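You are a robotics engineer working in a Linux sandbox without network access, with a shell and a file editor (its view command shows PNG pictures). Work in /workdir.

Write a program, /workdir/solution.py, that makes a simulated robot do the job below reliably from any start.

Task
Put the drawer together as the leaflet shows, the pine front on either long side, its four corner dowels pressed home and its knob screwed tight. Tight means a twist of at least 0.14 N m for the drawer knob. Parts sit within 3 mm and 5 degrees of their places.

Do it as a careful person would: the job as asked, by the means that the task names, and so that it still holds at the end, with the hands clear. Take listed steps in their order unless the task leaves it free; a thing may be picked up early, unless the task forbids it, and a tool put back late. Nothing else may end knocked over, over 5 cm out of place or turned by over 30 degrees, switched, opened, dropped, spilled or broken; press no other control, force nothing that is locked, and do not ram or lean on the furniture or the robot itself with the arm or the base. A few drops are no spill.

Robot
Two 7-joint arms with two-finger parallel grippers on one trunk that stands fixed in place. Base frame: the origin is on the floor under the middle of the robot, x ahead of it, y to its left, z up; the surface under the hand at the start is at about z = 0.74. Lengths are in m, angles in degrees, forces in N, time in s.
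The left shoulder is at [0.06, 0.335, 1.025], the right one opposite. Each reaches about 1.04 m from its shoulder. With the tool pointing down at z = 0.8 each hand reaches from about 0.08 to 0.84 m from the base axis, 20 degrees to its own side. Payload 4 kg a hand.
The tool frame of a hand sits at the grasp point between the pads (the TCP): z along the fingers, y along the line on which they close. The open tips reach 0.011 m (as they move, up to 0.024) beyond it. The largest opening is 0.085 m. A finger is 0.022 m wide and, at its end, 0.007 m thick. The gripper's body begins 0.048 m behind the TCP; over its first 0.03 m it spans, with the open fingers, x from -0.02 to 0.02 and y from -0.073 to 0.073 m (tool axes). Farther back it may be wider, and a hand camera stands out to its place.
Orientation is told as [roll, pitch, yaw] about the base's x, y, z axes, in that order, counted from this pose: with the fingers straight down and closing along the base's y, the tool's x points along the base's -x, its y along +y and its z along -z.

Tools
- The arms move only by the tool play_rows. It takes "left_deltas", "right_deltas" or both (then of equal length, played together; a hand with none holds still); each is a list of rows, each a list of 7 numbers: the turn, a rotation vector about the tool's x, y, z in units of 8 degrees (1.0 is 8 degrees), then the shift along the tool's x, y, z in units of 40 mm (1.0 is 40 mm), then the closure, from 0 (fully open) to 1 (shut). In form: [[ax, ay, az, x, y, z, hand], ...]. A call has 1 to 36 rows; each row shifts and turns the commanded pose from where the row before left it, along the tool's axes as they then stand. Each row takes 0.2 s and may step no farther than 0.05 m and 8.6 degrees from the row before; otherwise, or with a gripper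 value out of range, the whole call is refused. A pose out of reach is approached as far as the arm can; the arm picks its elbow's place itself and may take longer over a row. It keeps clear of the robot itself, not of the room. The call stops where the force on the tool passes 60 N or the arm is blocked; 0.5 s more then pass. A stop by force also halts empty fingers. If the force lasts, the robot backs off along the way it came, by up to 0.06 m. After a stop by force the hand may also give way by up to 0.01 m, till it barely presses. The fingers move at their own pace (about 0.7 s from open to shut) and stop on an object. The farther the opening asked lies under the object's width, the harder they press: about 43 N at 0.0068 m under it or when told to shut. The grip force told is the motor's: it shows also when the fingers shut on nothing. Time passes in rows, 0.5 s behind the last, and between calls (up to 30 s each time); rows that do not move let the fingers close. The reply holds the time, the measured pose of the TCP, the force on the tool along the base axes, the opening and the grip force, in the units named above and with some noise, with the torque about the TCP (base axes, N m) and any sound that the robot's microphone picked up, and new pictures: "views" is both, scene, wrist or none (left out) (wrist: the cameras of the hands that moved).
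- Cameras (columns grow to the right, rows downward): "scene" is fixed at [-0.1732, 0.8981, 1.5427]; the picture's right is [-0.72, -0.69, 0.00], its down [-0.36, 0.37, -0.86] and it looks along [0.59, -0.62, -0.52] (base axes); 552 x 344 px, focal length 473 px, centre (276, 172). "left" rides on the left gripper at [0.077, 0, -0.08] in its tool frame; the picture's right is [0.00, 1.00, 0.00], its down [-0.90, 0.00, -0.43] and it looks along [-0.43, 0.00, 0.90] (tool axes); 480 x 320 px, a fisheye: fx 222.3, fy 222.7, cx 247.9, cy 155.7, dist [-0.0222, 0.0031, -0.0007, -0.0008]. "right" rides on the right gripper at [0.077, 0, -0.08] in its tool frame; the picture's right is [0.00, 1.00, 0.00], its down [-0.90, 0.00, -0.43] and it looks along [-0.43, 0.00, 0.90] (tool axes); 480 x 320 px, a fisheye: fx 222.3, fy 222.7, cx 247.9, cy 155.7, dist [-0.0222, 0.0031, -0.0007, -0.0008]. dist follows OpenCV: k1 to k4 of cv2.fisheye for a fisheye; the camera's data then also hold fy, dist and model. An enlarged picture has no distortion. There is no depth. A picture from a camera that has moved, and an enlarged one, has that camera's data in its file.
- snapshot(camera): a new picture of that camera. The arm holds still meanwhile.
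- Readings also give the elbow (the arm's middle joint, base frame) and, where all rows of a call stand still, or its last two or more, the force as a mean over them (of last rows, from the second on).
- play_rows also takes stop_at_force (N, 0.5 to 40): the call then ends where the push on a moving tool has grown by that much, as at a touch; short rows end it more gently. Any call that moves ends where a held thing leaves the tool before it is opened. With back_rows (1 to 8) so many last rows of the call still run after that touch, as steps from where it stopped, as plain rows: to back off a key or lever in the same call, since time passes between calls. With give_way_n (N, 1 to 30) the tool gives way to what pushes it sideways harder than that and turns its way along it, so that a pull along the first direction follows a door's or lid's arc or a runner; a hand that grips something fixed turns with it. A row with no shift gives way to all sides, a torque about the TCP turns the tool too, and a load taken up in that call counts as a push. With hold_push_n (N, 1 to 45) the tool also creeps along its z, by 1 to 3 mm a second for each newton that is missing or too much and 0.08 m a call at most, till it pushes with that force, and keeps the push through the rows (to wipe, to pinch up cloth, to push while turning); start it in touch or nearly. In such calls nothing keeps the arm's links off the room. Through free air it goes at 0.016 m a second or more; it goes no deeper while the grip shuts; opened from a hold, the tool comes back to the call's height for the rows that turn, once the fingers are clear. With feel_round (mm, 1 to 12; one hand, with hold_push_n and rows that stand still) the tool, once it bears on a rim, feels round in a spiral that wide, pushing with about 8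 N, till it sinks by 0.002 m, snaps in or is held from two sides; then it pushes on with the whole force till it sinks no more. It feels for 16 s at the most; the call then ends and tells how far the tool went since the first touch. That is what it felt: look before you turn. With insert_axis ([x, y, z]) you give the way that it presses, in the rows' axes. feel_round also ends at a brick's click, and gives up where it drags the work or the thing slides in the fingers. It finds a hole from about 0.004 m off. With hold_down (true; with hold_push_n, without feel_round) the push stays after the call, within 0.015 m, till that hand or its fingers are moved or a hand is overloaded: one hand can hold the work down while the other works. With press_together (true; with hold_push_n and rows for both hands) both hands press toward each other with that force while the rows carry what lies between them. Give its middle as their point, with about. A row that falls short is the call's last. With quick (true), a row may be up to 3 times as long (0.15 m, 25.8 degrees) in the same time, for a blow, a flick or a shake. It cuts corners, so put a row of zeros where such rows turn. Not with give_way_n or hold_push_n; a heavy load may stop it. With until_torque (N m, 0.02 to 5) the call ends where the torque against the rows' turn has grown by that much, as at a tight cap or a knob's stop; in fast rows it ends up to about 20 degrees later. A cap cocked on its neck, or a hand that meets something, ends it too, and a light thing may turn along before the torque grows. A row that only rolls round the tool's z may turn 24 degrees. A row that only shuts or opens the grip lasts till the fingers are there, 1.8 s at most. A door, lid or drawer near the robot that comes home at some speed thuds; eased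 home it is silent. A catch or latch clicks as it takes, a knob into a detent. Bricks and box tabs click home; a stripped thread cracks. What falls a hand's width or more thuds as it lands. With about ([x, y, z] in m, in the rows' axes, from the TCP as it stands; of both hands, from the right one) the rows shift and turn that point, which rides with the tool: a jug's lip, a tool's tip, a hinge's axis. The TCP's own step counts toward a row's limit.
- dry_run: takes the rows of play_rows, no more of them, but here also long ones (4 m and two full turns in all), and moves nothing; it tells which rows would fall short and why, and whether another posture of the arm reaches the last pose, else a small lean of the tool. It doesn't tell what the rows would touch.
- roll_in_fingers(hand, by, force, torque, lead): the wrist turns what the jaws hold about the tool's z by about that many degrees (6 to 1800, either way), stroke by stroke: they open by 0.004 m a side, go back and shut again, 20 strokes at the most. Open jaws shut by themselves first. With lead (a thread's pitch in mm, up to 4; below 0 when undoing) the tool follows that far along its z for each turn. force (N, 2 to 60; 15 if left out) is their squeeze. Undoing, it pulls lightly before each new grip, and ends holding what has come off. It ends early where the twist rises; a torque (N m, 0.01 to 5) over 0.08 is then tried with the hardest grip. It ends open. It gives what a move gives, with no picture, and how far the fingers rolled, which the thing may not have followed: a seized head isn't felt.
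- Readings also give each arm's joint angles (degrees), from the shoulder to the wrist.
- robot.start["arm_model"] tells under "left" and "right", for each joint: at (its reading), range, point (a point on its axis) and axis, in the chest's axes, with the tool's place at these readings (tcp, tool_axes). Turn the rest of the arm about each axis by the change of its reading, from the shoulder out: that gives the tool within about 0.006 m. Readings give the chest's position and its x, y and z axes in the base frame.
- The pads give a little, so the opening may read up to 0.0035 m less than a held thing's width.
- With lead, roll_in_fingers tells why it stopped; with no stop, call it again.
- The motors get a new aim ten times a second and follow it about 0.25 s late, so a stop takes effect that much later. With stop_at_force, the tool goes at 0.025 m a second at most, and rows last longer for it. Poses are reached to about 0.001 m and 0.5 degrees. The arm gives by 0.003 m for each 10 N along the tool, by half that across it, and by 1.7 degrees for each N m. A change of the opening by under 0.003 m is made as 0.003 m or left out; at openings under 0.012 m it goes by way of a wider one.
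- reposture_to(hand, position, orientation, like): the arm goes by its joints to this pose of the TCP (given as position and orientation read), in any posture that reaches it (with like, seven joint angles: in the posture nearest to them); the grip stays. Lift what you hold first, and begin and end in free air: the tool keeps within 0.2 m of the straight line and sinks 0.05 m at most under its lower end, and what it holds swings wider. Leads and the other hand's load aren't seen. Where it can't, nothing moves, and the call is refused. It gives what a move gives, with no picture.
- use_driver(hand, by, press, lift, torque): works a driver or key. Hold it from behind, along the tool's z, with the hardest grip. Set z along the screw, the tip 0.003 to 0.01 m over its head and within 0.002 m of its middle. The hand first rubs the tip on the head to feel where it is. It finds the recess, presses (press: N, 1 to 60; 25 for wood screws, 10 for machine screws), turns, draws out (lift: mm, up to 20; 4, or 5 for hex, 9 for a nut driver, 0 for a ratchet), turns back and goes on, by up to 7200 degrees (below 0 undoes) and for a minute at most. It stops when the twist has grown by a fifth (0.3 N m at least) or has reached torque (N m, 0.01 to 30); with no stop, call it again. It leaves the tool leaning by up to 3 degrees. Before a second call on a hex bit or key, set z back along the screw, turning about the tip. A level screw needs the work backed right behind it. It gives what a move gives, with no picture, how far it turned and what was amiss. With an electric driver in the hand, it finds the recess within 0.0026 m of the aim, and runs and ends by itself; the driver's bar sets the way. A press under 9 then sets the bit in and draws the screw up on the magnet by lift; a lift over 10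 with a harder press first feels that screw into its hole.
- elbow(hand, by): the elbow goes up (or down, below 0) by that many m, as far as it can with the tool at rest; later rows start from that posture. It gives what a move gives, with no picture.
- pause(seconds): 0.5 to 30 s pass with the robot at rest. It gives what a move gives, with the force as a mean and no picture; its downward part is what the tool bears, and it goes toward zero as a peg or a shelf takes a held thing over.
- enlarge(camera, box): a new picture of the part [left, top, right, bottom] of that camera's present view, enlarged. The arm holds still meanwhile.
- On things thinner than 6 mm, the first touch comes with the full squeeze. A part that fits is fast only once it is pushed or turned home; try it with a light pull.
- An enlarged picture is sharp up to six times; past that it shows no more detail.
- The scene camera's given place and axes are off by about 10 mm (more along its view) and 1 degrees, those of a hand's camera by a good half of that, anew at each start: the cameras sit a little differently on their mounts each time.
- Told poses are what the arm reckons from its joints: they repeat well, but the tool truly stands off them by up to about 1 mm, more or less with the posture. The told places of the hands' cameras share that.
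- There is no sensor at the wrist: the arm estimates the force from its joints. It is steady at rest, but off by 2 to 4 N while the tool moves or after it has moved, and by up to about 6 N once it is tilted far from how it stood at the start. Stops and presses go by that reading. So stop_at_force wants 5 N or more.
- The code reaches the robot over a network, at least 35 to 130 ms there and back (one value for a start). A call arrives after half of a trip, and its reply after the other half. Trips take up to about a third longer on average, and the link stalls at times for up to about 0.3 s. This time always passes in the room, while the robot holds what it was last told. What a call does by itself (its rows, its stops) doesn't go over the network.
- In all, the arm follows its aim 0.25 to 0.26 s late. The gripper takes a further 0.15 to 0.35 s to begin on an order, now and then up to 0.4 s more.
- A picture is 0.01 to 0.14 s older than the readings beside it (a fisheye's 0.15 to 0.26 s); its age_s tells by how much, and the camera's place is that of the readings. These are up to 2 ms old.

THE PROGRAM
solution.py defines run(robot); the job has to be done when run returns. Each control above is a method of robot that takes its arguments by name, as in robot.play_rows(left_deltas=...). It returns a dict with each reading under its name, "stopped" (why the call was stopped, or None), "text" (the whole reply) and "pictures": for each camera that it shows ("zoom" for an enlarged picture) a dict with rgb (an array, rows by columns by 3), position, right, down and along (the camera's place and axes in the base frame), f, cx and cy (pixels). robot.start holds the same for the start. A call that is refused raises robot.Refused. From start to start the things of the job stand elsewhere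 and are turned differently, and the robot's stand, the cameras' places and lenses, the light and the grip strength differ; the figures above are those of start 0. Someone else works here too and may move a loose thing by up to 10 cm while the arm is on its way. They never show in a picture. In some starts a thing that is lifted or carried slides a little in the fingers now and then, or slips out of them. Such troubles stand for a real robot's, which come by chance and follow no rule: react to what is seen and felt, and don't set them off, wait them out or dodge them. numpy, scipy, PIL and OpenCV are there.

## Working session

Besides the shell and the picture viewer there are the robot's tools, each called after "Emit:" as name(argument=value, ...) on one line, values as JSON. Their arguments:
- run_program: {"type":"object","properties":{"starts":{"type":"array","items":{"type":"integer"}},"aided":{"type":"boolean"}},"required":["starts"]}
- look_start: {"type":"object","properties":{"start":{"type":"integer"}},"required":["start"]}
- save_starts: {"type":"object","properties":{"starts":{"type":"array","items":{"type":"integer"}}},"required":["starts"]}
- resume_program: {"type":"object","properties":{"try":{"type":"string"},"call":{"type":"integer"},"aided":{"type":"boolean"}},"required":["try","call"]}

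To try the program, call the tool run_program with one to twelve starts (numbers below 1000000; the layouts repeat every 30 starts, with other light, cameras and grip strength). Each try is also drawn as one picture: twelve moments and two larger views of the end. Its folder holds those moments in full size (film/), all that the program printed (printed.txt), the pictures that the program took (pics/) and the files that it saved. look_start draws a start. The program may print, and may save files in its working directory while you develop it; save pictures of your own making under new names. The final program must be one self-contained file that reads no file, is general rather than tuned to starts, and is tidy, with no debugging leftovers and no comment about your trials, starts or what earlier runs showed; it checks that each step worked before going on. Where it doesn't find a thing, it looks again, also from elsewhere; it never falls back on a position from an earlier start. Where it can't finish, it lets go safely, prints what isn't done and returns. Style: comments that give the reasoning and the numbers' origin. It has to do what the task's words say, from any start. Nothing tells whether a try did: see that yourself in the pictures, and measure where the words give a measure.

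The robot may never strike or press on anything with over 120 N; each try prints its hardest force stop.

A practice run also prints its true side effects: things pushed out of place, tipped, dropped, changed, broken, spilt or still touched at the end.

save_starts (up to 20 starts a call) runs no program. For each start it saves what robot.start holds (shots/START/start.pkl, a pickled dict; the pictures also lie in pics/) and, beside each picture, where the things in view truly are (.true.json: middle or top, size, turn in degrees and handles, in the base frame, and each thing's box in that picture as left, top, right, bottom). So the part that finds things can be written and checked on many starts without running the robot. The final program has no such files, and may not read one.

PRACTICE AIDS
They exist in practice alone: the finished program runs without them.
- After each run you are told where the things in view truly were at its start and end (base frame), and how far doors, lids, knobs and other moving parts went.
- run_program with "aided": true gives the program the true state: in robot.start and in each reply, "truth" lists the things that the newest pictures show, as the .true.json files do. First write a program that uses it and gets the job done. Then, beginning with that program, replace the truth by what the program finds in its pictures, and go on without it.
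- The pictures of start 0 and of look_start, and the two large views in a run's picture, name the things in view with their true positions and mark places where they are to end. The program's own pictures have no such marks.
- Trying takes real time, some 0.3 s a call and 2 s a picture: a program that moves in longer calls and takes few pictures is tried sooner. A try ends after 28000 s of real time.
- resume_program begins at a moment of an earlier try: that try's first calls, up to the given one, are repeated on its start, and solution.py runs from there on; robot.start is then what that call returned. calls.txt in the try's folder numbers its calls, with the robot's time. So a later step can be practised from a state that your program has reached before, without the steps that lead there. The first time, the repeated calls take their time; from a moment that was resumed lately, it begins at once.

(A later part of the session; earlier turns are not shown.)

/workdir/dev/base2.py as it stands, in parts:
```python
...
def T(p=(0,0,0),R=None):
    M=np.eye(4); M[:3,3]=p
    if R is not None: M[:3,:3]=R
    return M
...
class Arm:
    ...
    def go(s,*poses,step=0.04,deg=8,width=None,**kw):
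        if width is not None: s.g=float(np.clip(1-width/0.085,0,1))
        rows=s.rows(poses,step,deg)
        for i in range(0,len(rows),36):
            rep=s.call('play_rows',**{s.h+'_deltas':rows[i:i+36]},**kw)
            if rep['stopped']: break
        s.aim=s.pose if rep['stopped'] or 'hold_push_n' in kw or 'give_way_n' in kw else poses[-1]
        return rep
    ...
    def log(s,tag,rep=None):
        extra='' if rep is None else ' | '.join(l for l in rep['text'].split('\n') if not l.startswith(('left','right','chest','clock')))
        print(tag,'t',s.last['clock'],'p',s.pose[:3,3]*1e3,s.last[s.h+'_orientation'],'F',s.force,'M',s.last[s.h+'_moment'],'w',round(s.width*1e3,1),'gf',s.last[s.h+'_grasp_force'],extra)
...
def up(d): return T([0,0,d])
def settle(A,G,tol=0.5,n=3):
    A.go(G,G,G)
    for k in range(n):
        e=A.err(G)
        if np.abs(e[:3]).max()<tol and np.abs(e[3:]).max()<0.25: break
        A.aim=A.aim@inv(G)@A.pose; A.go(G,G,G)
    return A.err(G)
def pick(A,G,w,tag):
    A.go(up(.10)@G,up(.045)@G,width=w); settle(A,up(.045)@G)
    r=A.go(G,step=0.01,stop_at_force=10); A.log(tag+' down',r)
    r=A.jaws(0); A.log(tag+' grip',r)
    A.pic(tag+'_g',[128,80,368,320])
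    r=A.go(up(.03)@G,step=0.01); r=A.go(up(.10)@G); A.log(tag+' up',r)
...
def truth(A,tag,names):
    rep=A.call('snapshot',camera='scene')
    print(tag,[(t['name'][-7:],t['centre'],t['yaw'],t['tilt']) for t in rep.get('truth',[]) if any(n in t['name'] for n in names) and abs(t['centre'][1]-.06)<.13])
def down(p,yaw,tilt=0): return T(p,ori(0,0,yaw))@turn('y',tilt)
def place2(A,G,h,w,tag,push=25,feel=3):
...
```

```bash
cd /workdir; ls; ls dev runs; cat dev/base2.py; cat dev/e1.py
```

```text
dev
pics
runs
shots
solution.py
start0
summ.py
summ2.py
dev:
base.py
base2.py
cal1.pkl
e1.py
mont.py
t1.py
t2.py
t3.py
t4.py
t5.py
vis0.py

runs:
002_start1
004_start1
005_start1
006_start1
007_start1
008_start1
009_start1
010_start1
011_start1
012_start1
import numpy as np, cv2, pickle, os, time
from scipy.spatial.transform import Rotation as Rot
np.set_printoptions(precision=2,suppress=True,linewidth=200)
R0 = np.diag([-1.0, 1.0, -1.0])
inv=np.linalg.inv
def ori(r=0, p=0, y=0): return Rot.from_euler('xyz', [r, p, y], degrees=True).as_matrix() @ R0
def T(p=(0,0,0),R=None):
    M=np.eye(4); M[:3,3]=p
    if R is not None: M[:3,:3]=R
    return M
def turn(ax,deg): return T(R=Rot.from_euler(ax,deg,degrees=True).as_matrix())
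def ap(M,P): return np.asarray(P,float)@M[:3,:3].T+M[:3,3]
def project(pic, P):
    P = np.atleast_2d(np.asarray(P, float)) - pic['position']
    x, y, z = P @ pic['right'], P @ pic['down'], P @ pic['along']
    if pic.get('model') == 'fisheye':
        r = np.hypot(x, y) + 1e-12; th = np.arctan2(r, z); k = pic['dist']
        d = th * (1 + k[0] * th**2 + k[1] * th**4 + k[2] * th**6 + k[3] * th**8)
        return np.c_[pic['cx'] + pic['f'] * d * x / r, pic['cy'] + pic['fy'] * d * y / r]
    return np.c_[pic['cx'] + pic['f'] * x / z, pic['cy'] + pic['f'] * y / z]
class Arm:
    def __init__(s, robot, name, last):
        s.r=robot; s.h=name; s.last=last; s.aim=s.pose; s.g=max(0,1-s.width/0.085) if last[name+'_grasp_force']<5 else 1.0
    @property
    def pose(s): return T(s.last[s.h+'_position'],ori(*s.last[s.h+'_orientation']))
    @property
    def width(s): return s.last[s.h+'_width']
    @property
    def force(s): return np.array(s.last[s.h+'_wrist_force'])
    def call(s,fn,**kw):
        rep=getattr(s.r,fn)(**kw); s.last.update(rep); return rep
    def rows(s,poses,step=0.04,deg=8):
        out=[]; A=s.aim
        for B in poses:
            rv=Rot.from_matrix(A[:3,:3].T@B[:3,:3]).as_rotvec(); d=B[:3,3]-A[:3,3]
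            n=int(max(1,np.ceil(np.linalg.norm(d)/step-1e-6),np.ceil(np.degrees(np.linalg.norm(rv))/deg-1e-6))); R=A[:3,:3]
            for i in range(n):
                out.append([float(v) for v in [*(np.degrees(rv)/n/8),*(R.T@d/n/0.04),s.g]]); R=R@Rot.from_rotvec(rv/n).as_matrix()
            A=B
        return out
    def go(s,*poses,step=0.04,deg=8,width=None,**kw):
        if width is not None: s.g=float(np.clip(1-width/0.085,0,1))
        rows=s.rows(poses,step,deg)
        for i in range(0,len(rows),36):
            rep=s.call('play_rows',**{s.h+'_deltas':rows[i:i+36]},**kw)
            if rep['stopped']: break
        s.aim=s.pose if rep['stopped'] or 'hold_push_n' in kw or 'give_way_n' in kw else poses[-1]
        return rep
    def jaws(s,w): return s.go(s.aim,width=w)
    def err(s,G):
        P=s.pose; return np.r_[(P[:3,3]-G[:3,3])*1e3,np.degrees(Rot.from_matrix(P[:3,:3]@G[:3,:3].T).as_rotvec())]
    def log(s,tag,rep=None):
        extra='' if rep is None else ' | '.join(l for l in rep['text'].split('\n') if not l.startswith(('left','right','chest','clock')))
        print(tag,'t',s.last['clock'],'p',s.pose[:3,3]*1e3,s.last[s.h+'_orientation'],'F',s.force,'M',s.last[s.h+'_moment'],'w',round(s.width*1e3,1),'gf',s.last[s.h+'_grasp_force'],extra)
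    def pic(s,name,box=None):
        rep=s.call('enlarge',camera=s.h,box=box) if box else s.call('snapshot',camera=s.h)
        pic=rep['pictures']['zoom' if box else s.h]; pic['rd']={k:v for k,v in s.last.items() if k!='pictures'}; pic['cam']=s.h; pic['box']=box
        pickle.dump(pic,open(name+'.pkl','wb')); cv2.imwrite(name+'.png',pic['rgb'][:,:,::-1]); return pic
def scene(robot,name,P,half=40):
    u,v=project(robot.start['pictures']['scene'],P)[0] if 'scene' in robot.start.get('pictures',{}) else project(robot.snapshot(camera='scene')['pictures']['scene'],P)[0]
    pic=robot.enlarge(camera='scene',box=[int(u-half),int(v-half),int(u+half),int(v+half)])['pictures']['zoom']; cv2.imwrite(name+'.png',pic['rgb'][:,:,::-1])
def up(d): return T([0,0,d])
def settle(A,G,tol=0.5,n=3):
    A.go(G,G,G)
    for k in range(n):
        e=A.err(G)
        if np.abs(e[:3]).max()<tol and np.abs(e[3:]).max()<0.25: break
        A.aim=A.aim@inv(G)@A.pose; A.go(G,G,G)
    return A.err(G)
def pick(A,G,w,tag):
    A.go(up(.10)@G,up(.045)@G,width=w); settle(A,up(.045)@G)
    r=A.go(G,step=0.01,stop_at_force=10); A.log(tag+' down',r)
    r=A.jaws(0); A.log(tag+' grip',r)
    A.pic(tag+'_g',[128,80,368,320])
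    r=A.go(up(.03)@G,step=0.01); r=A.go(up(.10)@G); A.log(tag+' up',r)
def place(A,G,h,w,tag,push=25,feel=3):
    A.go(up(.10)@G,up(h+.006)@G); print(tag,'err',settle(A,up(h+.006)@G,0.35))
    A.pic(tag+'_h'); A.pic(tag+'_hz',[128,80,368,320]); A.log(tag+' hover')
    r=A.go(up(-.002)@G,step=0.002,stop_at_force=8); A.log(tag+' touch',r); print('   rest',A.err(G))
    if A.err(G)[2]>h*500:
        r=A.go(A.aim,A.aim,hold_push_n=push,feel_round=feel); A.log(tag+' feel',r); print('   rest',A.err(G))
    else:
        r=A.go(*[A.aim]*8,hold_push_n=push); A.log(tag+' push',r); print('   rest',A.err(G))
    r=A.jaws(w); A.log(tag+' open',r)
    A.go(up(.03)@A.aim,up(.08)@A.aim,step=0.015); A.pic(tag+'_d',[128,40,368,280])
def truth(A,tag,names):
    rep=A.call('snapshot',camera='scene')
    print(tag,[(t['name'][-7:],t['centre'],t['yaw'],t['tilt']) for t in rep.get('truth',[]) if any(n in t['name'] for n in names) and abs(t['centre'][1]-.06)<.13])
def down(p,yaw,tilt=0): return T(p,ori(0,0,yaw))@turn('y',tilt)
def place2(A,G,h,w,tag,push=25,feel=3):
    ax=[float(v) for v in G[:3,:3].T@[0,0,-1]]
    A.go(up(.10)@G,up(h+.006)@G); print(tag,'err',settle(A,up(h+.006)@G,0.35))
    A.pic(tag+'_h'); A.pic(tag+'_hz',[108,30,388,310])
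    r=A.go(up(-.002)@G,step=0.002,stop_at_force=8); print('   touch',A.err(G),A.force,bool(r['stopped']))
    if A.err(G)[2]>2:
        r=A.go(A.aim,A.aim,hold_push_n=push,feel_round=feel,insert_axis=ax); A.log(tag+' feel',r); print('   rest',A.err(G))
    r=A.go(up(-.010)@A.aim,step=0.002,stop_at_force=push); A.log(tag+' push',r); print('   rest',A.err(G))
    A.go(A.pose)
    r=A.jaws(w)
    A.go(up(.03)@A.aim,up(.08)@A.aim,step=0.015); A.pic(tag+'_d',[108,30,388,310])
def run(robot):
    last=dict(robot.start); L=Arm(robot,'left',last); R=Arm(robot,'right',last)
    X,Y,Z=.615,.06,.764
    P=down([X-.064,Y+.109,.812+.0235],-180,0)
    def pull(tag):
        L.go(up(.01)@P,width=.014); settle(L,up(.01)@P)
        L.go(up(-.003)@P,step=.001,stop_at_force=6); L.log(' surface')
        G=up(.0007)@L.pose; L.go(G,G); L.jaws(0); L.log(' pinch')
        for k in (1,2,3,5,8):
            r=L.go(up(k*.001)@G,up(k*.001)@G); L.log(f'  {tag} pull {k}',r)
        truth(L,'T',['dowel','front'])
        L.jaws(.014); L.go(up(.01)@P); truth(L,'T',['dowel','front'])
    pull('none')
    for F in (15,30,45):
        L.go(up(.01)@P,width=0); settle(L,up(.006)@P)
        r=L.go(*[L.aim]*20,hold_push_n=F); L.log(f'press{F}',r); truth(L,'T',['dowel','front'])
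        L.go(up(.01)@P)
        pull(F)
```

```bash
cd /workdir; cat dev/vis0.py; cat dev/t2.py; cat dev/mont.py; cat summ.py
```

```text
exec(open('/workdir/dev/base.py').read())
np.set_printoptions(precision=4,suppress=True,linewidth=200)
def T(p=(0,0,0),R=None):
    M=np.eye(4); M[:3,3]=p
    if R is not None: M[:3,:3]=R
    return M
def twist(v): return T(v[:3],Rot.from_rotvec(v[3:6]).as_matrix())
def ap(M,P): return np.asarray(P,float)@M[:3,:3].T+M[:3,3]
inv=np.linalg.inv
class V:
    def __init__(s,f):
        s.pic=p=pickle.load(open(f,'rb')); s.name=f
        U,_,W=np.linalg.svd(np.c_[p['right'],p['down'],p['along']]); s.cam=T(p['position'],U@W)
        s.img=p['rgb'].astype(np.float32); s.hand=p['cam']
        s.tool=T(p['rd'][s.hand+'_position'],ori(*p['rd'][s.hand+'_orientation']))
    def px(s,P):
        p=s.pic; x,y,z=P[...,0],P[...,1],P[...,2]
        if p.get('model')=='fisheye':
            r=np.hypot(x,y)+1e-12; th=np.arctan2(r,z); k=p['dist']
            d=th*(1+k[0]*th**2+k[1]*th**4+k[2]*th**6+k[3]*th**8)
            return np.stack([p['cx']+p['f']*d*x/r,p['cy']+p['fy']*d*y/r],-1)
        return np.stack([p['cx']+p['f']*x/z,p['cy']+p['f']*y/z],-1)
    def rect(s,cam,o,ex,ey,w,h,res):
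        j,i=np.meshgrid(np.arange(int(w/res))+.5,np.arange(int(h/res))+.5)
        P=np.array(o)+j[...,None]*res*np.array(ex)+i[...,None]*res*np.array(ey)
        u=s.px(ap(inv(cam),P)).astype(np.float32)-0.5
        return cv2.remap(s.pic['rgb'],u[...,0],u[...,1],cv2.INTER_CUBIC)
def pieces(segs,L=0.008):
    out=[]
    for a,b in segs:
        a=np.array(a,float);b=np.array(b,float);n=max(1,int(round(np.linalg.norm(b-a)/L)))
        for i in range(n): out.append([a+(b-a)*(i+.1)/n,a+(b-a)*(i+.9)/n])
    return np.array(out)
def measure(v,U,W):
    m=U.mean(1); t=U[:,1]-U[:,0]; n=np.c_[-t[:,1],t[:,0]]/np.linalg.norm(t,axis=1)[:,None]
    o=np.arange(-W-2,W+2.01,0.5); s=np.linspace(-.5,.5,9)
    G=(m[:,None,None]+s[None,:,None,None]*t[:,None,None]+o[None,None,:,None]*n[:,None,None]-0.5).astype(np.float32)
    S=cv2.remap(v.img,G[...,0].reshape(len(m),-1),G[...,1].reshape(len(m),-1),cv2.INTER_LINEAR).reshape(len(m),9,-1,3).mean(1)
    from scipy.ndimage import gaussian_filter1d as gf
    g=np.linalg.norm(gf(S,1.5,axis=1,order=1,mode='nearest'),axis=2)
    k=np.clip(g.argmax(1),1,len(o)-2); i=np.arange(len(m))
    d=o[k]+0.25*(g[i,k-1]-g[i,k+1])/(g[i,k-1]-2*g[i,k]+g[i,k+1]-1e-9)
    H,Wd=v.img.shape[:2]
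    ok=(m>3).all(1)&(m[:,0]<Wd-3)&(m[:,1]<H-3)&(abs(d)<W)&(g[i,k]>1.5)
    return m,n,d,ok
def fit(views,camP,x,sig,Ws=(25,12,6,3,2,2)):
    x=np.array(x,float); x0=x.copy()
    for W in Ws:
        ms=[measure(v,v.px(camP(x,i)),W) for i,v in enumerate(views)]
        def res(x): return np.concatenate([(((v.px(camP(x,i)).mean(1)-m)*n).sum(1)-d)[ok] for (i,v),(m,n,d,ok) in zip(enumerate(views),ms)])
        for it in range(5):
            r=res(x); J=np.stack([(res(x+1e-6*e)-r)/1e-6 for e in np.eye(len(x))],1)
            w=1/(1+(r/(W/5))**2)/0.5**2
            A=J.T@(J*w[:,None])+np.diag(1/np.array(sig)**2)
            x=x-np.linalg.solve(A,J.T@(w*r)+(x-x0)/np.array(sig)**2)
    return x,res(x),np.sqrt(np.diag(inv(A)))
exec(open('/workdir/dev/vis0.py').read())
c=np.array([[-.07,-.115,0],[.07,-.115,0],[.07,.115,0],[-.07,.115,0]])
P=pieces([(c[i],c[(i+1)%4]) for i in range(4)])
cal={}
for h,fs in (('right',[f'runs/006_start1/r{i}_0.pkl' for i in range(5)]),('left',[f'runs/007_start1/l{i}_0.pkl' for i in (2,3,4,5)]+['runs/006_start1/l0_0.pkl','runs/006_start1/l1_0.pkl'])):
    vs=[V(f) for f in fs]
    def camP(x,i): return ap(inv(vs[i].cam@twist(x[:6]))@T([.615,.06,.764])@twist(x[6:12]),P*[1+x[12],1+x[13],1])
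    x,r,sd=fit(vs,camP,np.zeros(14),[.005]*3+[.01]*3+[.005]*3+[.003]*3+[.003,.003])
    print(h,x[:3]*1e3,np.degrees(x[3:6]),'\n',x[6:9]*1e3,np.degrees(x[9:12]),x[12:],'rms',np.median(abs(r)),len(r),'\n sd',sd*1e3)
    cal[h]=x[:6]
    for i,v in enumerate(vs):
        def cp(y,_): return ap(inv(v.cam@twist(x[:6]))@T([.615,.06,.764])@twist(y),P)
        y,r,sd=fit([v],cp,x[6:12],[.005]*3+[.0001]*2+[.003],(3,2,2))
        print('   ',y[:3]*1e3,np.degrees(y[3:]),np.median(abs(r)),'tcp-cam',((v.cam@inv(T([.077,0,-.0795],Rot.from_euler('zyx',[90,-25.5,0],degrees=True).as_matrix())))[:3,3]-v.tool[:3,3])*1e3)
pickle.dump(cal,open('dev/cal1.pkl','wb'))
import cv2,sys,numpy as np
# usage: mont.py out cols scale files...
out,cols,sc=sys.argv[1],int(sys.argv[2]),float(sys.argv[3]); fs=sys.argv[4:]
ims=[]
for f in fs:
    rot=f.startswith('R:'); f=f[2:] if rot else f
    im=cv2.imread(f)
    if rot: im=im[::-1,::-1].copy()
    im=cv2.resize(im,None,fx=sc,fy=sc,interpolation=cv2.INTER_CUBIC if sc>1 else cv2.INTER_AREA)
    cv2.putText(im,f.split('/')[-1][:-4],(3,12),0,0.45,(0,255,0),1); ims.append(im)
H=max(i.shape[0] for i in ims);W=max(i.shape[1] for i in ims)
ims=[cv2.copyMakeBorder(i,0,H-i.shape[0],0,W-i.shape[1],0) for i in ims]
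while len(ims)%cols: ims.append(np.zeros_like(ims[0]))
cv2.imwrite(out,np.vstack([np.hstack(ims[i:i+cols]) for i in range(0,len(ims),cols)]))
import json,pickle,sys
import numpy as np
for s in map(int,sys.argv[1:]):
    seen={}
    for c in ['scene','right','left']:
        for t in json.load(open(f'shots/{s}/pics/000_{c}.true.json'))['things']:
            seen[(t['name'],tuple(t['centre']))]=t
    st=pickle.load(open(f'shots/{s}/start.pkl','rb'))
    print('==',s,st['left_position'],st['right_position'],st['pictures']['scene']['position'],st['chest position'])
    for k in sorted(seen):
        t=seen[k]; print('  ',{a:b for a,b in t.items() if a not in('box',)}.values())
```

View /workdir/start0/pics/000_scene.png

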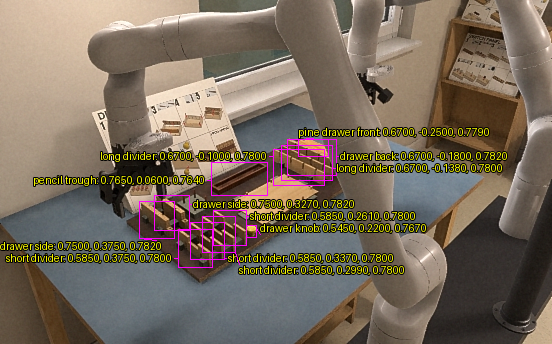

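```bash
cd /workdir; python3 summ.py 1; ls runs/011_start1 runs/010_start1; tail -20 runs/011_start1/calls.txt; cat runs/011_start1/printed.txt | tail -40
```

```text
== 1 [0.4436, 0.3132, 1.0757] [0.376, -0.0211, 1.068] [ 0.3725 -0.4805  1.5463] [0.0001, 0.0, 1.0247]
   dict_values(['drawer back', [0.67, -0.18, 0.782], [0.23, 0.012, 0.048], 0.0, 0, [0.758, 0.806]])
   dict_values(['drawer board', [0.67, 0.06, 0.756], [0.72, 0.32, 0.033], -90.0, 0, [0.74, 0.773]])
   dict_values(['drawer bottom', [0.615, 0.06, 0.764], [0.23, 0.14, 0.019], -90.0, 0, [0.755, 0.774]])
   dict_values(['drawer knob', [0.589, 0.229, 0.767], [0.026, 0.026, 0.024], 77.0, 0, [0.755, 0.779]])
   dict_values(['drawer side', [0.75, 0.327, 0.782], [0.012, 0.14, 0.048], 90.0, 0, [0.758, 0.806]])
   dict_values(['drawer side', [0.75, 0.375, 0.782], [0.012, 0.14, 0.048], -90.0, 0, [0.758, 0.806]])
   dict_values(['long divider', [0.67, -0.138, 0.78], [0.213, 0.006, 0.044], 0.0, 0, [0.758, 0.802]])
   dict_values(['long divider', [0.67, -0.1, 0.78], [0.213, 0.006, 0.044], 0.0, 0, [0.758, 0.802]])
   dict_values(['pencil trough', [0.757, 0.038, 0.764], [0.203, 0.037, 0.018], 88.0, 0, [0.755, 0.773]])
   dict_values(['pine drawer front', [0.67, -0.25, 0.779], [0.23, 0.048, 0.023], 0.0, 0, [0.767, 0.79]])
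   dict_values(['short divider', [0.585, 0.261, 0.78], [0.006, 0.123, 0.044], -90.0, 0, [0.758, 0.802]])
   dict_values(['short divider', [0.585, 0.299, 0.78], [0.006, 0.123, 0.044], -90.0, 0, [0.758, 0.802]])
   dict_values(['short divider', [0.585, 0.337, 0.78], [0.006, 0.123, 0.044], -90.0, 0, [0.758, 0.802]])
   dict_values(['short divider', [0.585, 0.375, 0.78], [0.006, 0.123, 0.044], -90.0, 0, [0.758, 0.802]])
runs/010_start1:
back_d.pkl
back_d.png
back_g.pkl
back_g.png
back_h.pkl
back_h.png
back_hz.pkl
back_hz.png
calls.txt
film
film.png
frontA_g.pkl
frontA_g.png
front_d.pkl
front_d.png
front_h.pkl
front_h.png
front_hz.pkl
front_hz.png
ho_L.pkl
ho_L.png
ho_L2.pkl
ho_L2.png
ho_R.pkl
ho_R.png
ho_R2.pkl
ho_R2.png
ho_s.png
ho_s2.png
pics
printed.txt
side0_d.pkl
side0_d.png
side0_g.pkl
side0_g.png
side0_h.pkl
side0_h.png
side0_hz.pkl
side0_hz.png
side1_d.pkl
side1_d.png
side1_g.pkl
side1_g.png
side1_h.pkl
side1_h.png
side1_hz.pkl
side1_hz.png
solution.py

runs/011_start1:
calls.txt
dow0_d.pkl
dow0_d.png
dow0_e.pkl
dow0_e.png
dow0_g.pkl
dow0_g.png
dow0_hz.pkl
dow0_hz.png
dow1_d.pkl
dow1_d.png
dow1_e.pkl
dow1_e.png
dow1_g.pkl
dow1_g.png
dow1_hz.pkl
dow1_hz.png
dow2_d.pkl
dow2_d.png
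dow2_e.pkl
dow2_e.png
dow2_g.pkl
dow2_g.png
dow2_hz.pkl
dow2_hz.png
dow3_d.pkl
dow3_d.png
dow3_e.pkl
dow3_e.png
dow3_g.pkl
dow3_g.png
dow3_hz.pkl
dow3_hz.png
film
film.png
pics
printed.txt
solution.py
225 320.8 s play_rows
226 322.1 s play_rows
227 322.9 s play_rows
228 323.1 s enlarge
229 323.2 s snapshot
230 324.6 s play_rows
231 325.8 s play_rows
232 327.1 s play_rows
233 328.3 s play_rows
234 329.5 s play_rows
235 335.7 s play_rows
236 338.1 s play_rows
237 339.0 s play_rows
238 341.6 s play_rows
239 342.5 s play_rows
240 345.1 s play_rows
241 345.9 s play_rows
242 347.0 s play_rows
243 347.1 s enlarge
244 347.2 s snapshot
   touch [  0.7   -0.1  -21.2    0.1    0.2    0.13] [-0.2 -1.   1.3] False
T [('t dowel', [0.551, 0.169, 0.793], -102.0, 0)]
   top [ 1.  -0.3  1.9  0.2  0.1 -0. ] [1.2 1.3 2.5]
   press15 [1.5 0.1 1.9] t 196.0 p [552.5 169.1 837.9] [0.1, 0.1, -179.9] F [2.3 0.2 3.2] M [0.0, 0.36, 0.12] w 0.0 gf 36.2 stopped in row 7 (left hand): the force on the tool changed by as much as was asked; the commanded pose now lies on the row's line, as far along as the tool got
   press25 [ 1.  -0.9  1.5] t 199.5 p [552.  168.1 837.5] [-0.1, 0.0, -179.9] F [2.5 0.7 4.7] M [0.0, 0.55, 0.0] w 0.0 gf 36.6 stopped in row 10 (left hand): the force on the tool changed by as much as was asked; the commanded pose now lies on the row's line, as far along as the tool got
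   press38 [ 1.1 -0.6  0.9] t 203.0 p [552.1 168.4 836.9] [0.4, 0.0, 179.5] F [-5.5  1.7 28.8] M [-0.15, 0.42, 0.11] w 0.0 gf 36.6 
T [('t dowel', [0.552, 0.169, 0.793], -100.0, 0)]
dow1 down t 215.0 p [764.8 234.4 809.5] [-0.2, 15.1, -179.9] F [2.1 0.7 2. ] M [0.0, 0.45, 0.07] w 22.1 gf 0.0 
dow1 grip t 216.5 p [764.8 234.4 809.6] [-0.2, 15.1, -179.9] F [2.2 0.6 2.1] M [-0.01, 0.45, 0.07] w 6.1 gf 43.6 
dow1 up t 218.9 p [765.  233.8 910.1] [-0.2, 15.0, -179.9] F [-0.6 -0.6  0.4] M [0.13, -0.03, 0.06] w 6.1 gf 44.3 
dow1 err [ 0.2   0.1  -0.    0.19 -0.1   0.15]
   touch [  0.8    0.4  -21.9    0.19  -0.1    0.15] [0.  0.5 0.7] False
T [('t dowel', [0.68, 0.169, 0.793], -152.0, 0)]
   top [ 0.5  0.1  1.6  0.2  0.2 -0. ] [0.8 0.1 1.8]
   press15 [ 1.7 -0.3  1.6] t 240.1 p [680.7 168.7 837.6] [-0.1, 0.0, -180.0] F [0.6 0.7 4.2] M [-0.07, 0.12, 0.11] w 0.0 gf 36.1 stopped in row 9 (left hand): the force on the tool changed by as much as was asked; the commanded pose now lies on the row's line, as far along as the tool got
   press25 [ 2.4 -0.5  1. ] t 243.6 p [681.4 168.5 837. ] [0.3, 0.8, -180.0] F [ 1.   1.4 21.9] M [-0.02, 0.38, 0.02] w 0.0 gf 35.5 
   press38 [ 2.8 -1.   0.9] t 247.0 p [681.8 168.  836.9] [0.4, 1.0, 180.0] F [ 1.9  0.1 22. ] M [0.06, 0.34, 0.03] w 0.0 gf 35.5 
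T [('t dowel', [0.68, 0.169, 0.793], -152.0, 0)]
dow2 down t 258.2 p [715.  272.  810.5] [0.1, 15.0, 179.8] F [-1.  -0.1  1.8] M [0.03, -0.09, 0.1] w 22.1 gf 0.1 
dow2 grip t 259.6 p [715.  271.9 810.7] [0.1, 15.0, -179.7] F [-0.5  0.   1.5] M [-0.01, -0.02, 0.11] w 6.1 gf 43.6 
dow2 up t 262.0 p [715.  271.8 910.9] [-0.1, 14.9, -179.7] F [1.1 0.5 0. ] M [0.02, 0.22, 0.09] w 6.1 gf 44.2 
dow2 err [-0.3  -0.2  -0.1   0.19 -0.   -0.15]
   touch [  0.2    0.   -22.     0.19  -0.    -0.15] [-0.4 -0.3  1.1] False
T [('t dowel', [0.551, -0.049, 0.793], -101.0, 0)]
   top [ 0.5 -0.4  1.7 -0.1 -0.4  0.1] [ 1.4 -0.4  1.5]
   press15 [ 0.9 -0.8  1.8] t 287.8 p [551.9 -49.8 837.8] [-0.2, 0.0, -179.9] F [1.1 0.  2.2] M [0.03, 0.09, 0.05] w 0.0 gf 35.5 stopped in row 7 (left hand): the force on the tool changed by as much as was asked; the commanded pose now lies on the row's line, as far along as the tool got
   press25 [ 0.9 -0.7  0.7] t 291.3 p [551.9 -49.7 836.7] [0.3, 0.6, -179.9] F [-1.1  2.7 22.7] M [0.02, 0.39, 0.1] w 0.0 gf 36.0 
   press38 [ 1.2 -0.6  0.7] t 294.6 p [552.2 -49.6 836.7] [0.6, 0.5, -180.0] F [-1.9  3.  24. ] M [0.05, 0.32, 0.0] w 0.0 gf 35.3 
T [('t dowel', [0.551, -0.049, 0.793], -103.0, 0)]
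dow3 down t 304.8 p [765.1 272.5 810.1] [0.2, 15.0, -180.0] F [ 0.9 -1.3  0.7] M [0.34, 0.15, 0.14] w 22.1 gf 0.0 
dow3 grip t 306.2 p [765.1 272.4 810.2] [-0.2, 15.2, 179.9] F [ 1.2 -1.3  0.1] M [0.29, 0.18, 0.08] w 6.1 gf 44.2 
dow3 up t 308.6 p [764.6 272.2 910.4] [0.1, 14.9, 180.0] F [-0.3 -0.6  0.8] M [0.18, -0.03, 0.11] w 6.1 gf 44.3 
dow3 err [ 0.7 -0.2 -0.  -0.   0.   0.4]
   touch [  0.8  -0.6 -21.8  -0.    0.    0.4] [0.4 0.1 1. ] False
T [('t dowel', [0.68, -0.05, 0.793], -85.0, 0)]
   top [-0.2  0.3  2.  -0.  -0.2 -0.1] [1.7 0.7 1.7]
   press15 [0.2 0.2 1.9] t 338.1 p [679.2 -48.8 837.9] [-0.1, 7.9, 179.9] F [0.5 1.8 2.3] M [-0.21, 0.17, 0.0] w 0.0 gf 35.8 stopped in row 9 (left hand): the force on the tool changed by as much as was asked; the commanded pose now lies on the row's line, as far along as the tool got
   press25 [ 1.8 -0.2  1.3] t 341.6 p [680.8 -49.2 837.3] [0.2, 8.5, -179.5] F [-4.2  5.9 19.3] M [-0.07, 0.26, 0.07] w 0.0 gf 35.4 
   press38 [ 1.9 -0.3  1.3] t 345.1 p [680.9 -49.3 837.3] [0.2, 8.7, -179.8] F [-3.8  5.7 21.7] M [-0.1, 0.22, 0.05] w 0.0 gf 35.6 
T [('t dowel', [0.68, -0.05, 0.793], -77.0, 0)]
```

```bash
cd /workdir; cat > dev/e2.py <<'EOF'
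def run(robot):
    last=dict(robot.start); L=Arm(robot,'left',last); R=Arm(robot,'right',last)
    X,Y,Z=.615,.06,.764
    print(L.pose,R.pose)
    for i,(dx,dy,t) in enumerate(((-.064,.109,0),(.064,.109,0),(-.064,-.109,0),(.064,-.109,8))):
        P=down([X+dx,Y+dy,.812+.0235],-180,t)
        if t: P=T([-.0235*0,0,0])@P
        L.go(up(.03)@P,width=0); settle(L,up(.006)@P)
        for F in (33,37,41,45):
            r=L.go(*[L.aim]*14,hold_push_n=F); L.log(f'press{i} {F}',r)
            if 'snap' in r['text']: break
        L.go(up(.03)@P); truth(L,'T',['dowel'])
    L.go(down([.45,.40,.95],-180,0))
    for i,(y,dx) in enumerate(((-.10,.03),(-.138,-.03))):
        R.go(down([.6,-.15,.95],-180,20))
        pick(R,down([.67,y,.802],-180,20),.022,f'long{i}')
        R.go(down([.62,-.05,.93],-135,20))
        place2(R,down([X+dx,Y,.808],-90,20),.048,.022,f'long{i}',push=20)
        truth(R,'T',['long'])
        R.go(down([.62,-.05,.95],-135,20))
EOF
cat dev/base2.py dev/e2.py > solution.py
```

```text
(no output)
```

Emit:
resume_program(try="runs/011_start1", call=244, aided=true)

```text
start 1: the program ran to its end; ended at 517 s after 90 calls; force stops 0; side effects: none; picture: runs/013_start1/film.png
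truly, at the start (base frame, m): drawer side middle [0.75, 0.375, 0.782], turned -90.0 degrees; drawer side middle [0.75, 0.327, 0.782], turned 90.0 degrees; drawer back middle [0.67, -0.18, 0.782], turned 0.0 degrees; pine drawer front middle [0.67, -0.25, 0.779], turned 0.0 degrees; long divider middle [0.67, -0.1, 0.78], turned 0.0 degrees; long divider middle [0.67, -0.138, 0.78], turned 0.0 degrees; short divider middle [0.585, 0.375, 0.78], turned -90.0 degrees; short divider middle [0.585, 0.337, 0.78], turned -90.0 degrees; short divider middle [0.585, 0.299, 0.78], turned -90.0 degrees; short divider middle [0.585, 0.261, 0.78], turned -90.0 degrees; pencil trough middle [0.757, 0.038, 0.764], turned 88.0 degrees; drawer knob middle [0.589, 0.229, 0.767], turned 77.0 degrees; drawer bottom middle [0.615, 0.06, 0.764], turned -90.0 degrees; drawer board middle [0.67, 0.06, 0.756], turned -90.0 degrees
truly, at the end (base frame, m): drawer side middle [0.565, 0.303, 0.791], turned -95.0 degrees; drawer side middle [0.545, 0.086, 0.791], turned 85.0 degrees; drawer back middle [0.619, 0.189, 0.788], turned 85.0 degrees; pine drawer front middle [0.486, 0.201, 0.794], turned -95.0 degrees; long divider middle [0.592, 0.03, 0.78], turned -6.0 degrees; long divider middle [0.588, -0.009, 0.78], turned -6.0 degrees; short divider middle [0.56, 0.51, 0.78], turned -96.0 degrees; short divider middle [0.556, 0.472, 0.78], turned -96.0 degrees; short divider middle [0.552, 0.435, 0.78], turned -96.0 degrees; short divider middle [0.547, 0.397, 0.78], turned -96.0 degrees; pencil trough middle [0.698, 0.155, 0.764], turned 84.0 degrees; drawer knob middle [0.548, 0.364, 0.767], turned 71.0 degrees; walnut dowel middle [0.482, 0.092, 0.799], turned -46.0 degrees; walnut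 dowel middle [0.609, 0.08, 0.793], turned -92.0 degrees; walnut dowel middle [0.629, 0.297, 0.792], turned -92.0 degrees; drawer bottom middle [0.554, 0.195, 0.768], turned -95.0 degrees
37.1 stops so far: 1 | stopped in row 14 (left hand): the arm was blocked (hand on something outside); the commanded pose is now the measured one
press3 41 t 422.6 p [720.6 -48.9 791.6] [1.0, 11.4, -179.7] F [ 0.2 -1.6 -0.4] M [0.29, 0.01, 0.02] w 0.0 gf 36.7 stops so far: 2 | stopped in row 14 (left hand): the arm was blocked (hand on something outside); the commanded pose is now the measured one
press3 45 t 426.0 p [729.2 -53.  779.8] [1.3, 11.6, -179.8] F [-21.7   8.1  40.4] M [0.62, 0.7, 0.12] w 0.0 gf 37.1 stops so far: 2
T [('t dowel', [0.543, -0.036, 0.799], -37.0, 1), ('t dowel', [0.671, -0.039, 0.796], -82.0, 1), ('t dowel', [0.677, 0.179, 0.792], -88.0, 2)]
long0 down t 441.6 p [ 670.3 -100.2  801.5] [0.1, 19.9, 179.8] F [-0.9  0.   0.8] M [-0.03, -0.03, 0.1] w 22.4 gf 0.0 stops so far: 2
long0 grip t 442.9 p [ 669.9 -100.1  802. ] [0.3, 20.3, 179.9] F [-0.9  0.7 -0.1] M [-0.04, 0.07, -0.17] w 0.0 gf 37.0 stops so far: 2
long0 up t 445.3 p [ 670.1 -100.2  902.1] [0.0, 20.0, 179.8] F [-1.3  0.3 -0.6] M [-0.03, -0.08, 0.0] w 0.0 gf 37.5 stops so far: 2
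long0 err [ 0.2  0.3 -0.3 -0.2 -0.  -0. ]
   touch [ 0.5  0.2 -3.3 -0.2 -0.  -0. ] [-0.9  0.5 -1.4] False
long0 push t 458.7 p [645.3  59.7 794.8] [0.0, 19.8, -90.0] F [-0.7  0.5 -1.4] M [0.17, -0.1, -0.08] w 0.0 gf 37.1 stops so far: 2
   rest [  0.3  -0.3 -13.2  -0.2  -0.   -0. ]
T [('divider', [0.592, 0.029, 0.78], -6.0, 0), ('divider', [0.588, -0.009, 0.78], -6.0, 0)]
long1 down t 473.0 p [ 669.2 -138.3  801.1] [-0.2, 19.9, -180.0] F [-0.4 -0.3 -0.4] M [0.01, 0.17, -0.05] w 22.1 gf 0.0 stops so far: 2
long1 grip t 474.5 p [ 669.8 -137.6  801.1] [-0.2, 19.9, -180.0] F [-0.4  0.1 -0.9] M [0.04, 0.12, 0.0] w 0.0 gf 36.6 stops so far: 2
long1 up t 476.9 p [ 669.7 -137.9  901.8] [-0.2, 19.8, -180.0] F [-0.9  1.7 -0.3] M [-0.2, -0.02, -0.16] w 0.0 gf 36.5 stops so far: 2
long1 err [ 0.1   0.2   0.2   0.4   0.19 -0.43]
   touch [ 1.    0.   24.7   0.6  -0.1  -0.53] [2.7 0.8 0.4] True
long1 feel t 507.8 p [584.6  55.1 782.2] [0.0, 21.7, -90.4] F [-1.9 -1.9 11.1] M [0.04, 0.3, -0.04] w 0.0 gf 37.1 the right tool went since the first touch: [-0.0012, -0.0047, -0.0504] | stops so far: 2
   rest [ -0.4   -4.9  -25.8    1.7   -0.01  -0.4 ]
long1 push t 509.4 p [585.   55.2 782. ] [0.2, 21.9, -90.4] F [-6.7 -6.1 24.5] M [0.01, 0.35, -0.11] w 0.0 gf 36.9 stops so far: 2
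   rest [  0.    -4.8  -26.     1.9   -0.19  -0.47]
T [('divider', [0.592, 0.03, 0.78], -6.0, 0), ('divider', [0.588, -0.009, 0.78], -6.0, 0)]
```

```bash
cd /workdir; head -40 runs/013_start1/printed.txt
```

```text
[[ 0.99  0.01  0.14  0.68]
 [ 0.01 -1.    0.   -0.05]
 [ 0.14 -0.   -0.99  0.89]
 [ 0.    0.    0.    1.  ]] [[ 1.    0.   -0.    0.45]
 [ 0.   -1.    0.01 -0.3 ]
 [-0.   -0.01 -1.    1.  ]
 [ 0.    0.    0.    1.  ]]
press0 33 t 354.1 p [552.1 168.1 836.8] [0.3, 0.3, 180.0] F [-8.3  3.5 32.7] M [0.08, 0.3, 0.09] w 0.0 gf 36.3 
press0 37 t 357.5 p [552.  168.  836.7] [0.3, 0.6, -180.0] F [-7.9  4.3 37.3] M [0.11, 0.29, 0.08] w 0.0 gf 36.0 
press0 41 t 361.0 p [552.1 167.9 835.6] [0.4, 0.6, -180.0] F [-8.8  4.8 41.4] M [0.12, 0.31, 0.12] w 0.0 gf 36.8 heard: snap
T [('t dowel', [0.552, -0.05, 0.793], -57.0, 0), ('t dowel', [0.68, -0.05, 0.793], -83.0, 0), ('t dowel', [0.68, 0.168, 0.793], -86.0, 0)]
press1 33 t 371.9 p [680.  168.9 835.5] [0.2, 0.7, -180.0] F [-6.2  1.6 33.2] M [0.13, 0.63, 0.05] w 0.0 gf 35.8 
press1 37 t 375.3 p [680.2 168.9 835.5] [0.2, 1.0, -180.0] F [-6.6  1.4 36.8] M [0.13, 0.63, 0.05] w 0.0 gf 35.7 
press1 41 t 378.7 p [681.6 168.8 835.5] [0.2, 1.1, -180.0] F [-6.8  2.6 41.3] M [0.11, 0.61, 0.05] w 0.0 gf 36.4 
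press1 45 t 382.1 p [681.7 168.7 835.5] [0.2, 1.1, 180.0] F [-8.5  3.  45.7] M [0.11, 0.7, 0.02] w 0.0 gf 35.4 
T [('t dowel', [0.551, -0.049, 0.793], -57.0, 0), ('t dowel', [0.679, -0.05, 0.793], -76.0, 0), ('t dowel', [0.679, 0.168, 0.792], -86.0, 1)]
press2 33 t 393.5 p [551.1 -47.2 835.3] [-0.2, 0.2, 180.0] F [-5.8 19.3 32.5] M [0.55, 0.24, 0.13] w 0.0 gf 36.9 
press2 37 t 396.9 p [551.1 -47.7 835.3] [-0.2, 0.1, 180.0] F [-7.6 20.1 36.7] M [0.6, 0.3, 0.15] w 0.0 gf 36.1 
press2 41 t 400.3 p [551.2 -48.1 835.3] [-0.2, 0.3, 180.0] F [-7.5 20.5 40.6] M [0.63, 0.3, 0.14] w 0.0 gf 37.0 
press2 45 t 403.8 p [551.6 -48.4 835.2] [-0.2, 0.3, -180.0] F [-9.1 21.8 45. ] M [0.66, 0.35, 0.14] w 0.0 gf 36.8 
T [('t dowel', [0.552, -0.05, 0.793], -56.0, 1), ('t dowel', [0.68, -0.049, 0.793], -78.0, 0), ('t dowel', [0.678, 0.169, 0.792], -86.0, 0)]
press3 33 t 414.7 p [684.2 -50.  829.8] [0.0, 8.8, -179.9] F [-10.   -7.2  31.7] M [0.31, 0.48, 0.15] w 0.0 gf 36.2 
press3 37 t 418.6 p [692.7 -48.9 826.6] [0.2, 9.8, -179.7] F [ 2.8 -0.5 -0.5] M [0.1, 0.4, -0.02] w 0.0 gf 37.1 stops so far: 1 | stopped in row 14 (left hand): the arm was blocked (hand on something outside); the commanded pose is now the measured one
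press3 41 t 422.6 p [720.6 -48.9 791.6] [1.0, 11.4, -179.7] F [ 0.2 -1.6 -0.4] M [0.29, 0.01, 0.02] w 0.0 gf 36.7 stops so far: 2 | stopped in row 14 (left hand): the arm was blocked (hand on something outside); the commanded pose is now the measured one
press3 45 t 426.0 p [729.2 -53.  779.8] [1.3, 11.6, -179.8] F [-21.7   8.1  40.4] M [0.62, 0.7, 0.12] w 0.0 gf 37.1 stops so far: 2
T [('t dowel', [0.543, -0.036, 0.799], -37.0, 1), ('t dowel', [0.671, -0.039, 0.796], -82.0, 1), ('t dowel', [0.677, 0.179, 0.792], -88.0, 2)]
long0 down t 441.6 p [ 670.3 -100.2  801.5] [0.1, 19.9, 179.8] F [-0.9  0.   0.8] M [-0.03, -0.03, 0.1] w 22.4 gf 0.0 stops so far: 2
long0 grip t 442.9 p [ 669.9 -100.1  802. ] [0.3, 20.3, 179.9] F [-0.9  0.7 -0.1] M [-0.04, 0.07, -0.17] w 0.0 gf 37.0 stops so far: 2
long0 up t 445.3 p [ 670.1 -100.2  902.1] [0.0, 20.0, 179.8] F [-1.3  0.3 -0.6] M [-0.03, -0.08, 0.0] w 0.0 gf 37.5 stops so far: 2
long0 err [ 0.2  0.3 -0.3 -0.2 -0.  -0. ]
   touch [ 0.5  0.2 -3.3 -0.2 -0.  -0. ] [-0.9  0.5 -1.4] False
long0 push t 458.7 p [645.3  59.7 794.8] [0.0, 19.8, -90.0] F [-0.7  0.5 -1.4] M [0.17, -0.1, -0.08] w 0.0 gf 37.1 stops so far: 2
   rest [  0.3  -0.3 -13.2  -0.2  -0.   -0. ]
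T [('divider', [0.592, 0.029, 0.78], -6.0, 0), ('divider', [0.588, -0.009, 0.78], -6.0, 0)]
long1 down t 473.0 p [ 669.2 -138.3  801.1] [-0.2, 19.9, -180.0] F [-0.4 -0.3 -0.4] M [0.01, 0.17, -0.05] w 22.1 gf 0.0 stops so far: 2
long1 grip t 474.5 p [ 669.8 -137.6  801.1] [-0.2, 19.9, -180.0] F [-0.4  0.1 -0.9] M [0.04, 0.12, 0.0] w 0.0 gf 36.6 stops so far: 2
long1 up t 476.9 p [ 669.7 -137.9  901.8] [-0.2, 19.8, -180.0] F [-0.9  1.7 -0.3] M [-0.2, -0.02, -0.16] w 0.0 gf 36.5 stops so far: 2
long1 err [ 0.1   0.2   0.2   0.4   0.19 -0.43]
   touch [ 1.    0.   24.7   0.6  -0.1  -0.53] [2.7 0.8 0.4] True
long1 feel t 507.8 p [584.6  55.1 782.2] [0.0, 21.7, -90.4] F [-1.9 -1.9 11.1] M [0.04, 0.3, -0.04] w 0.0 gf 37.1 the right tool went since the first touch: [-0.0012, -0.0047, -0.0504] | stops so far: 2
```

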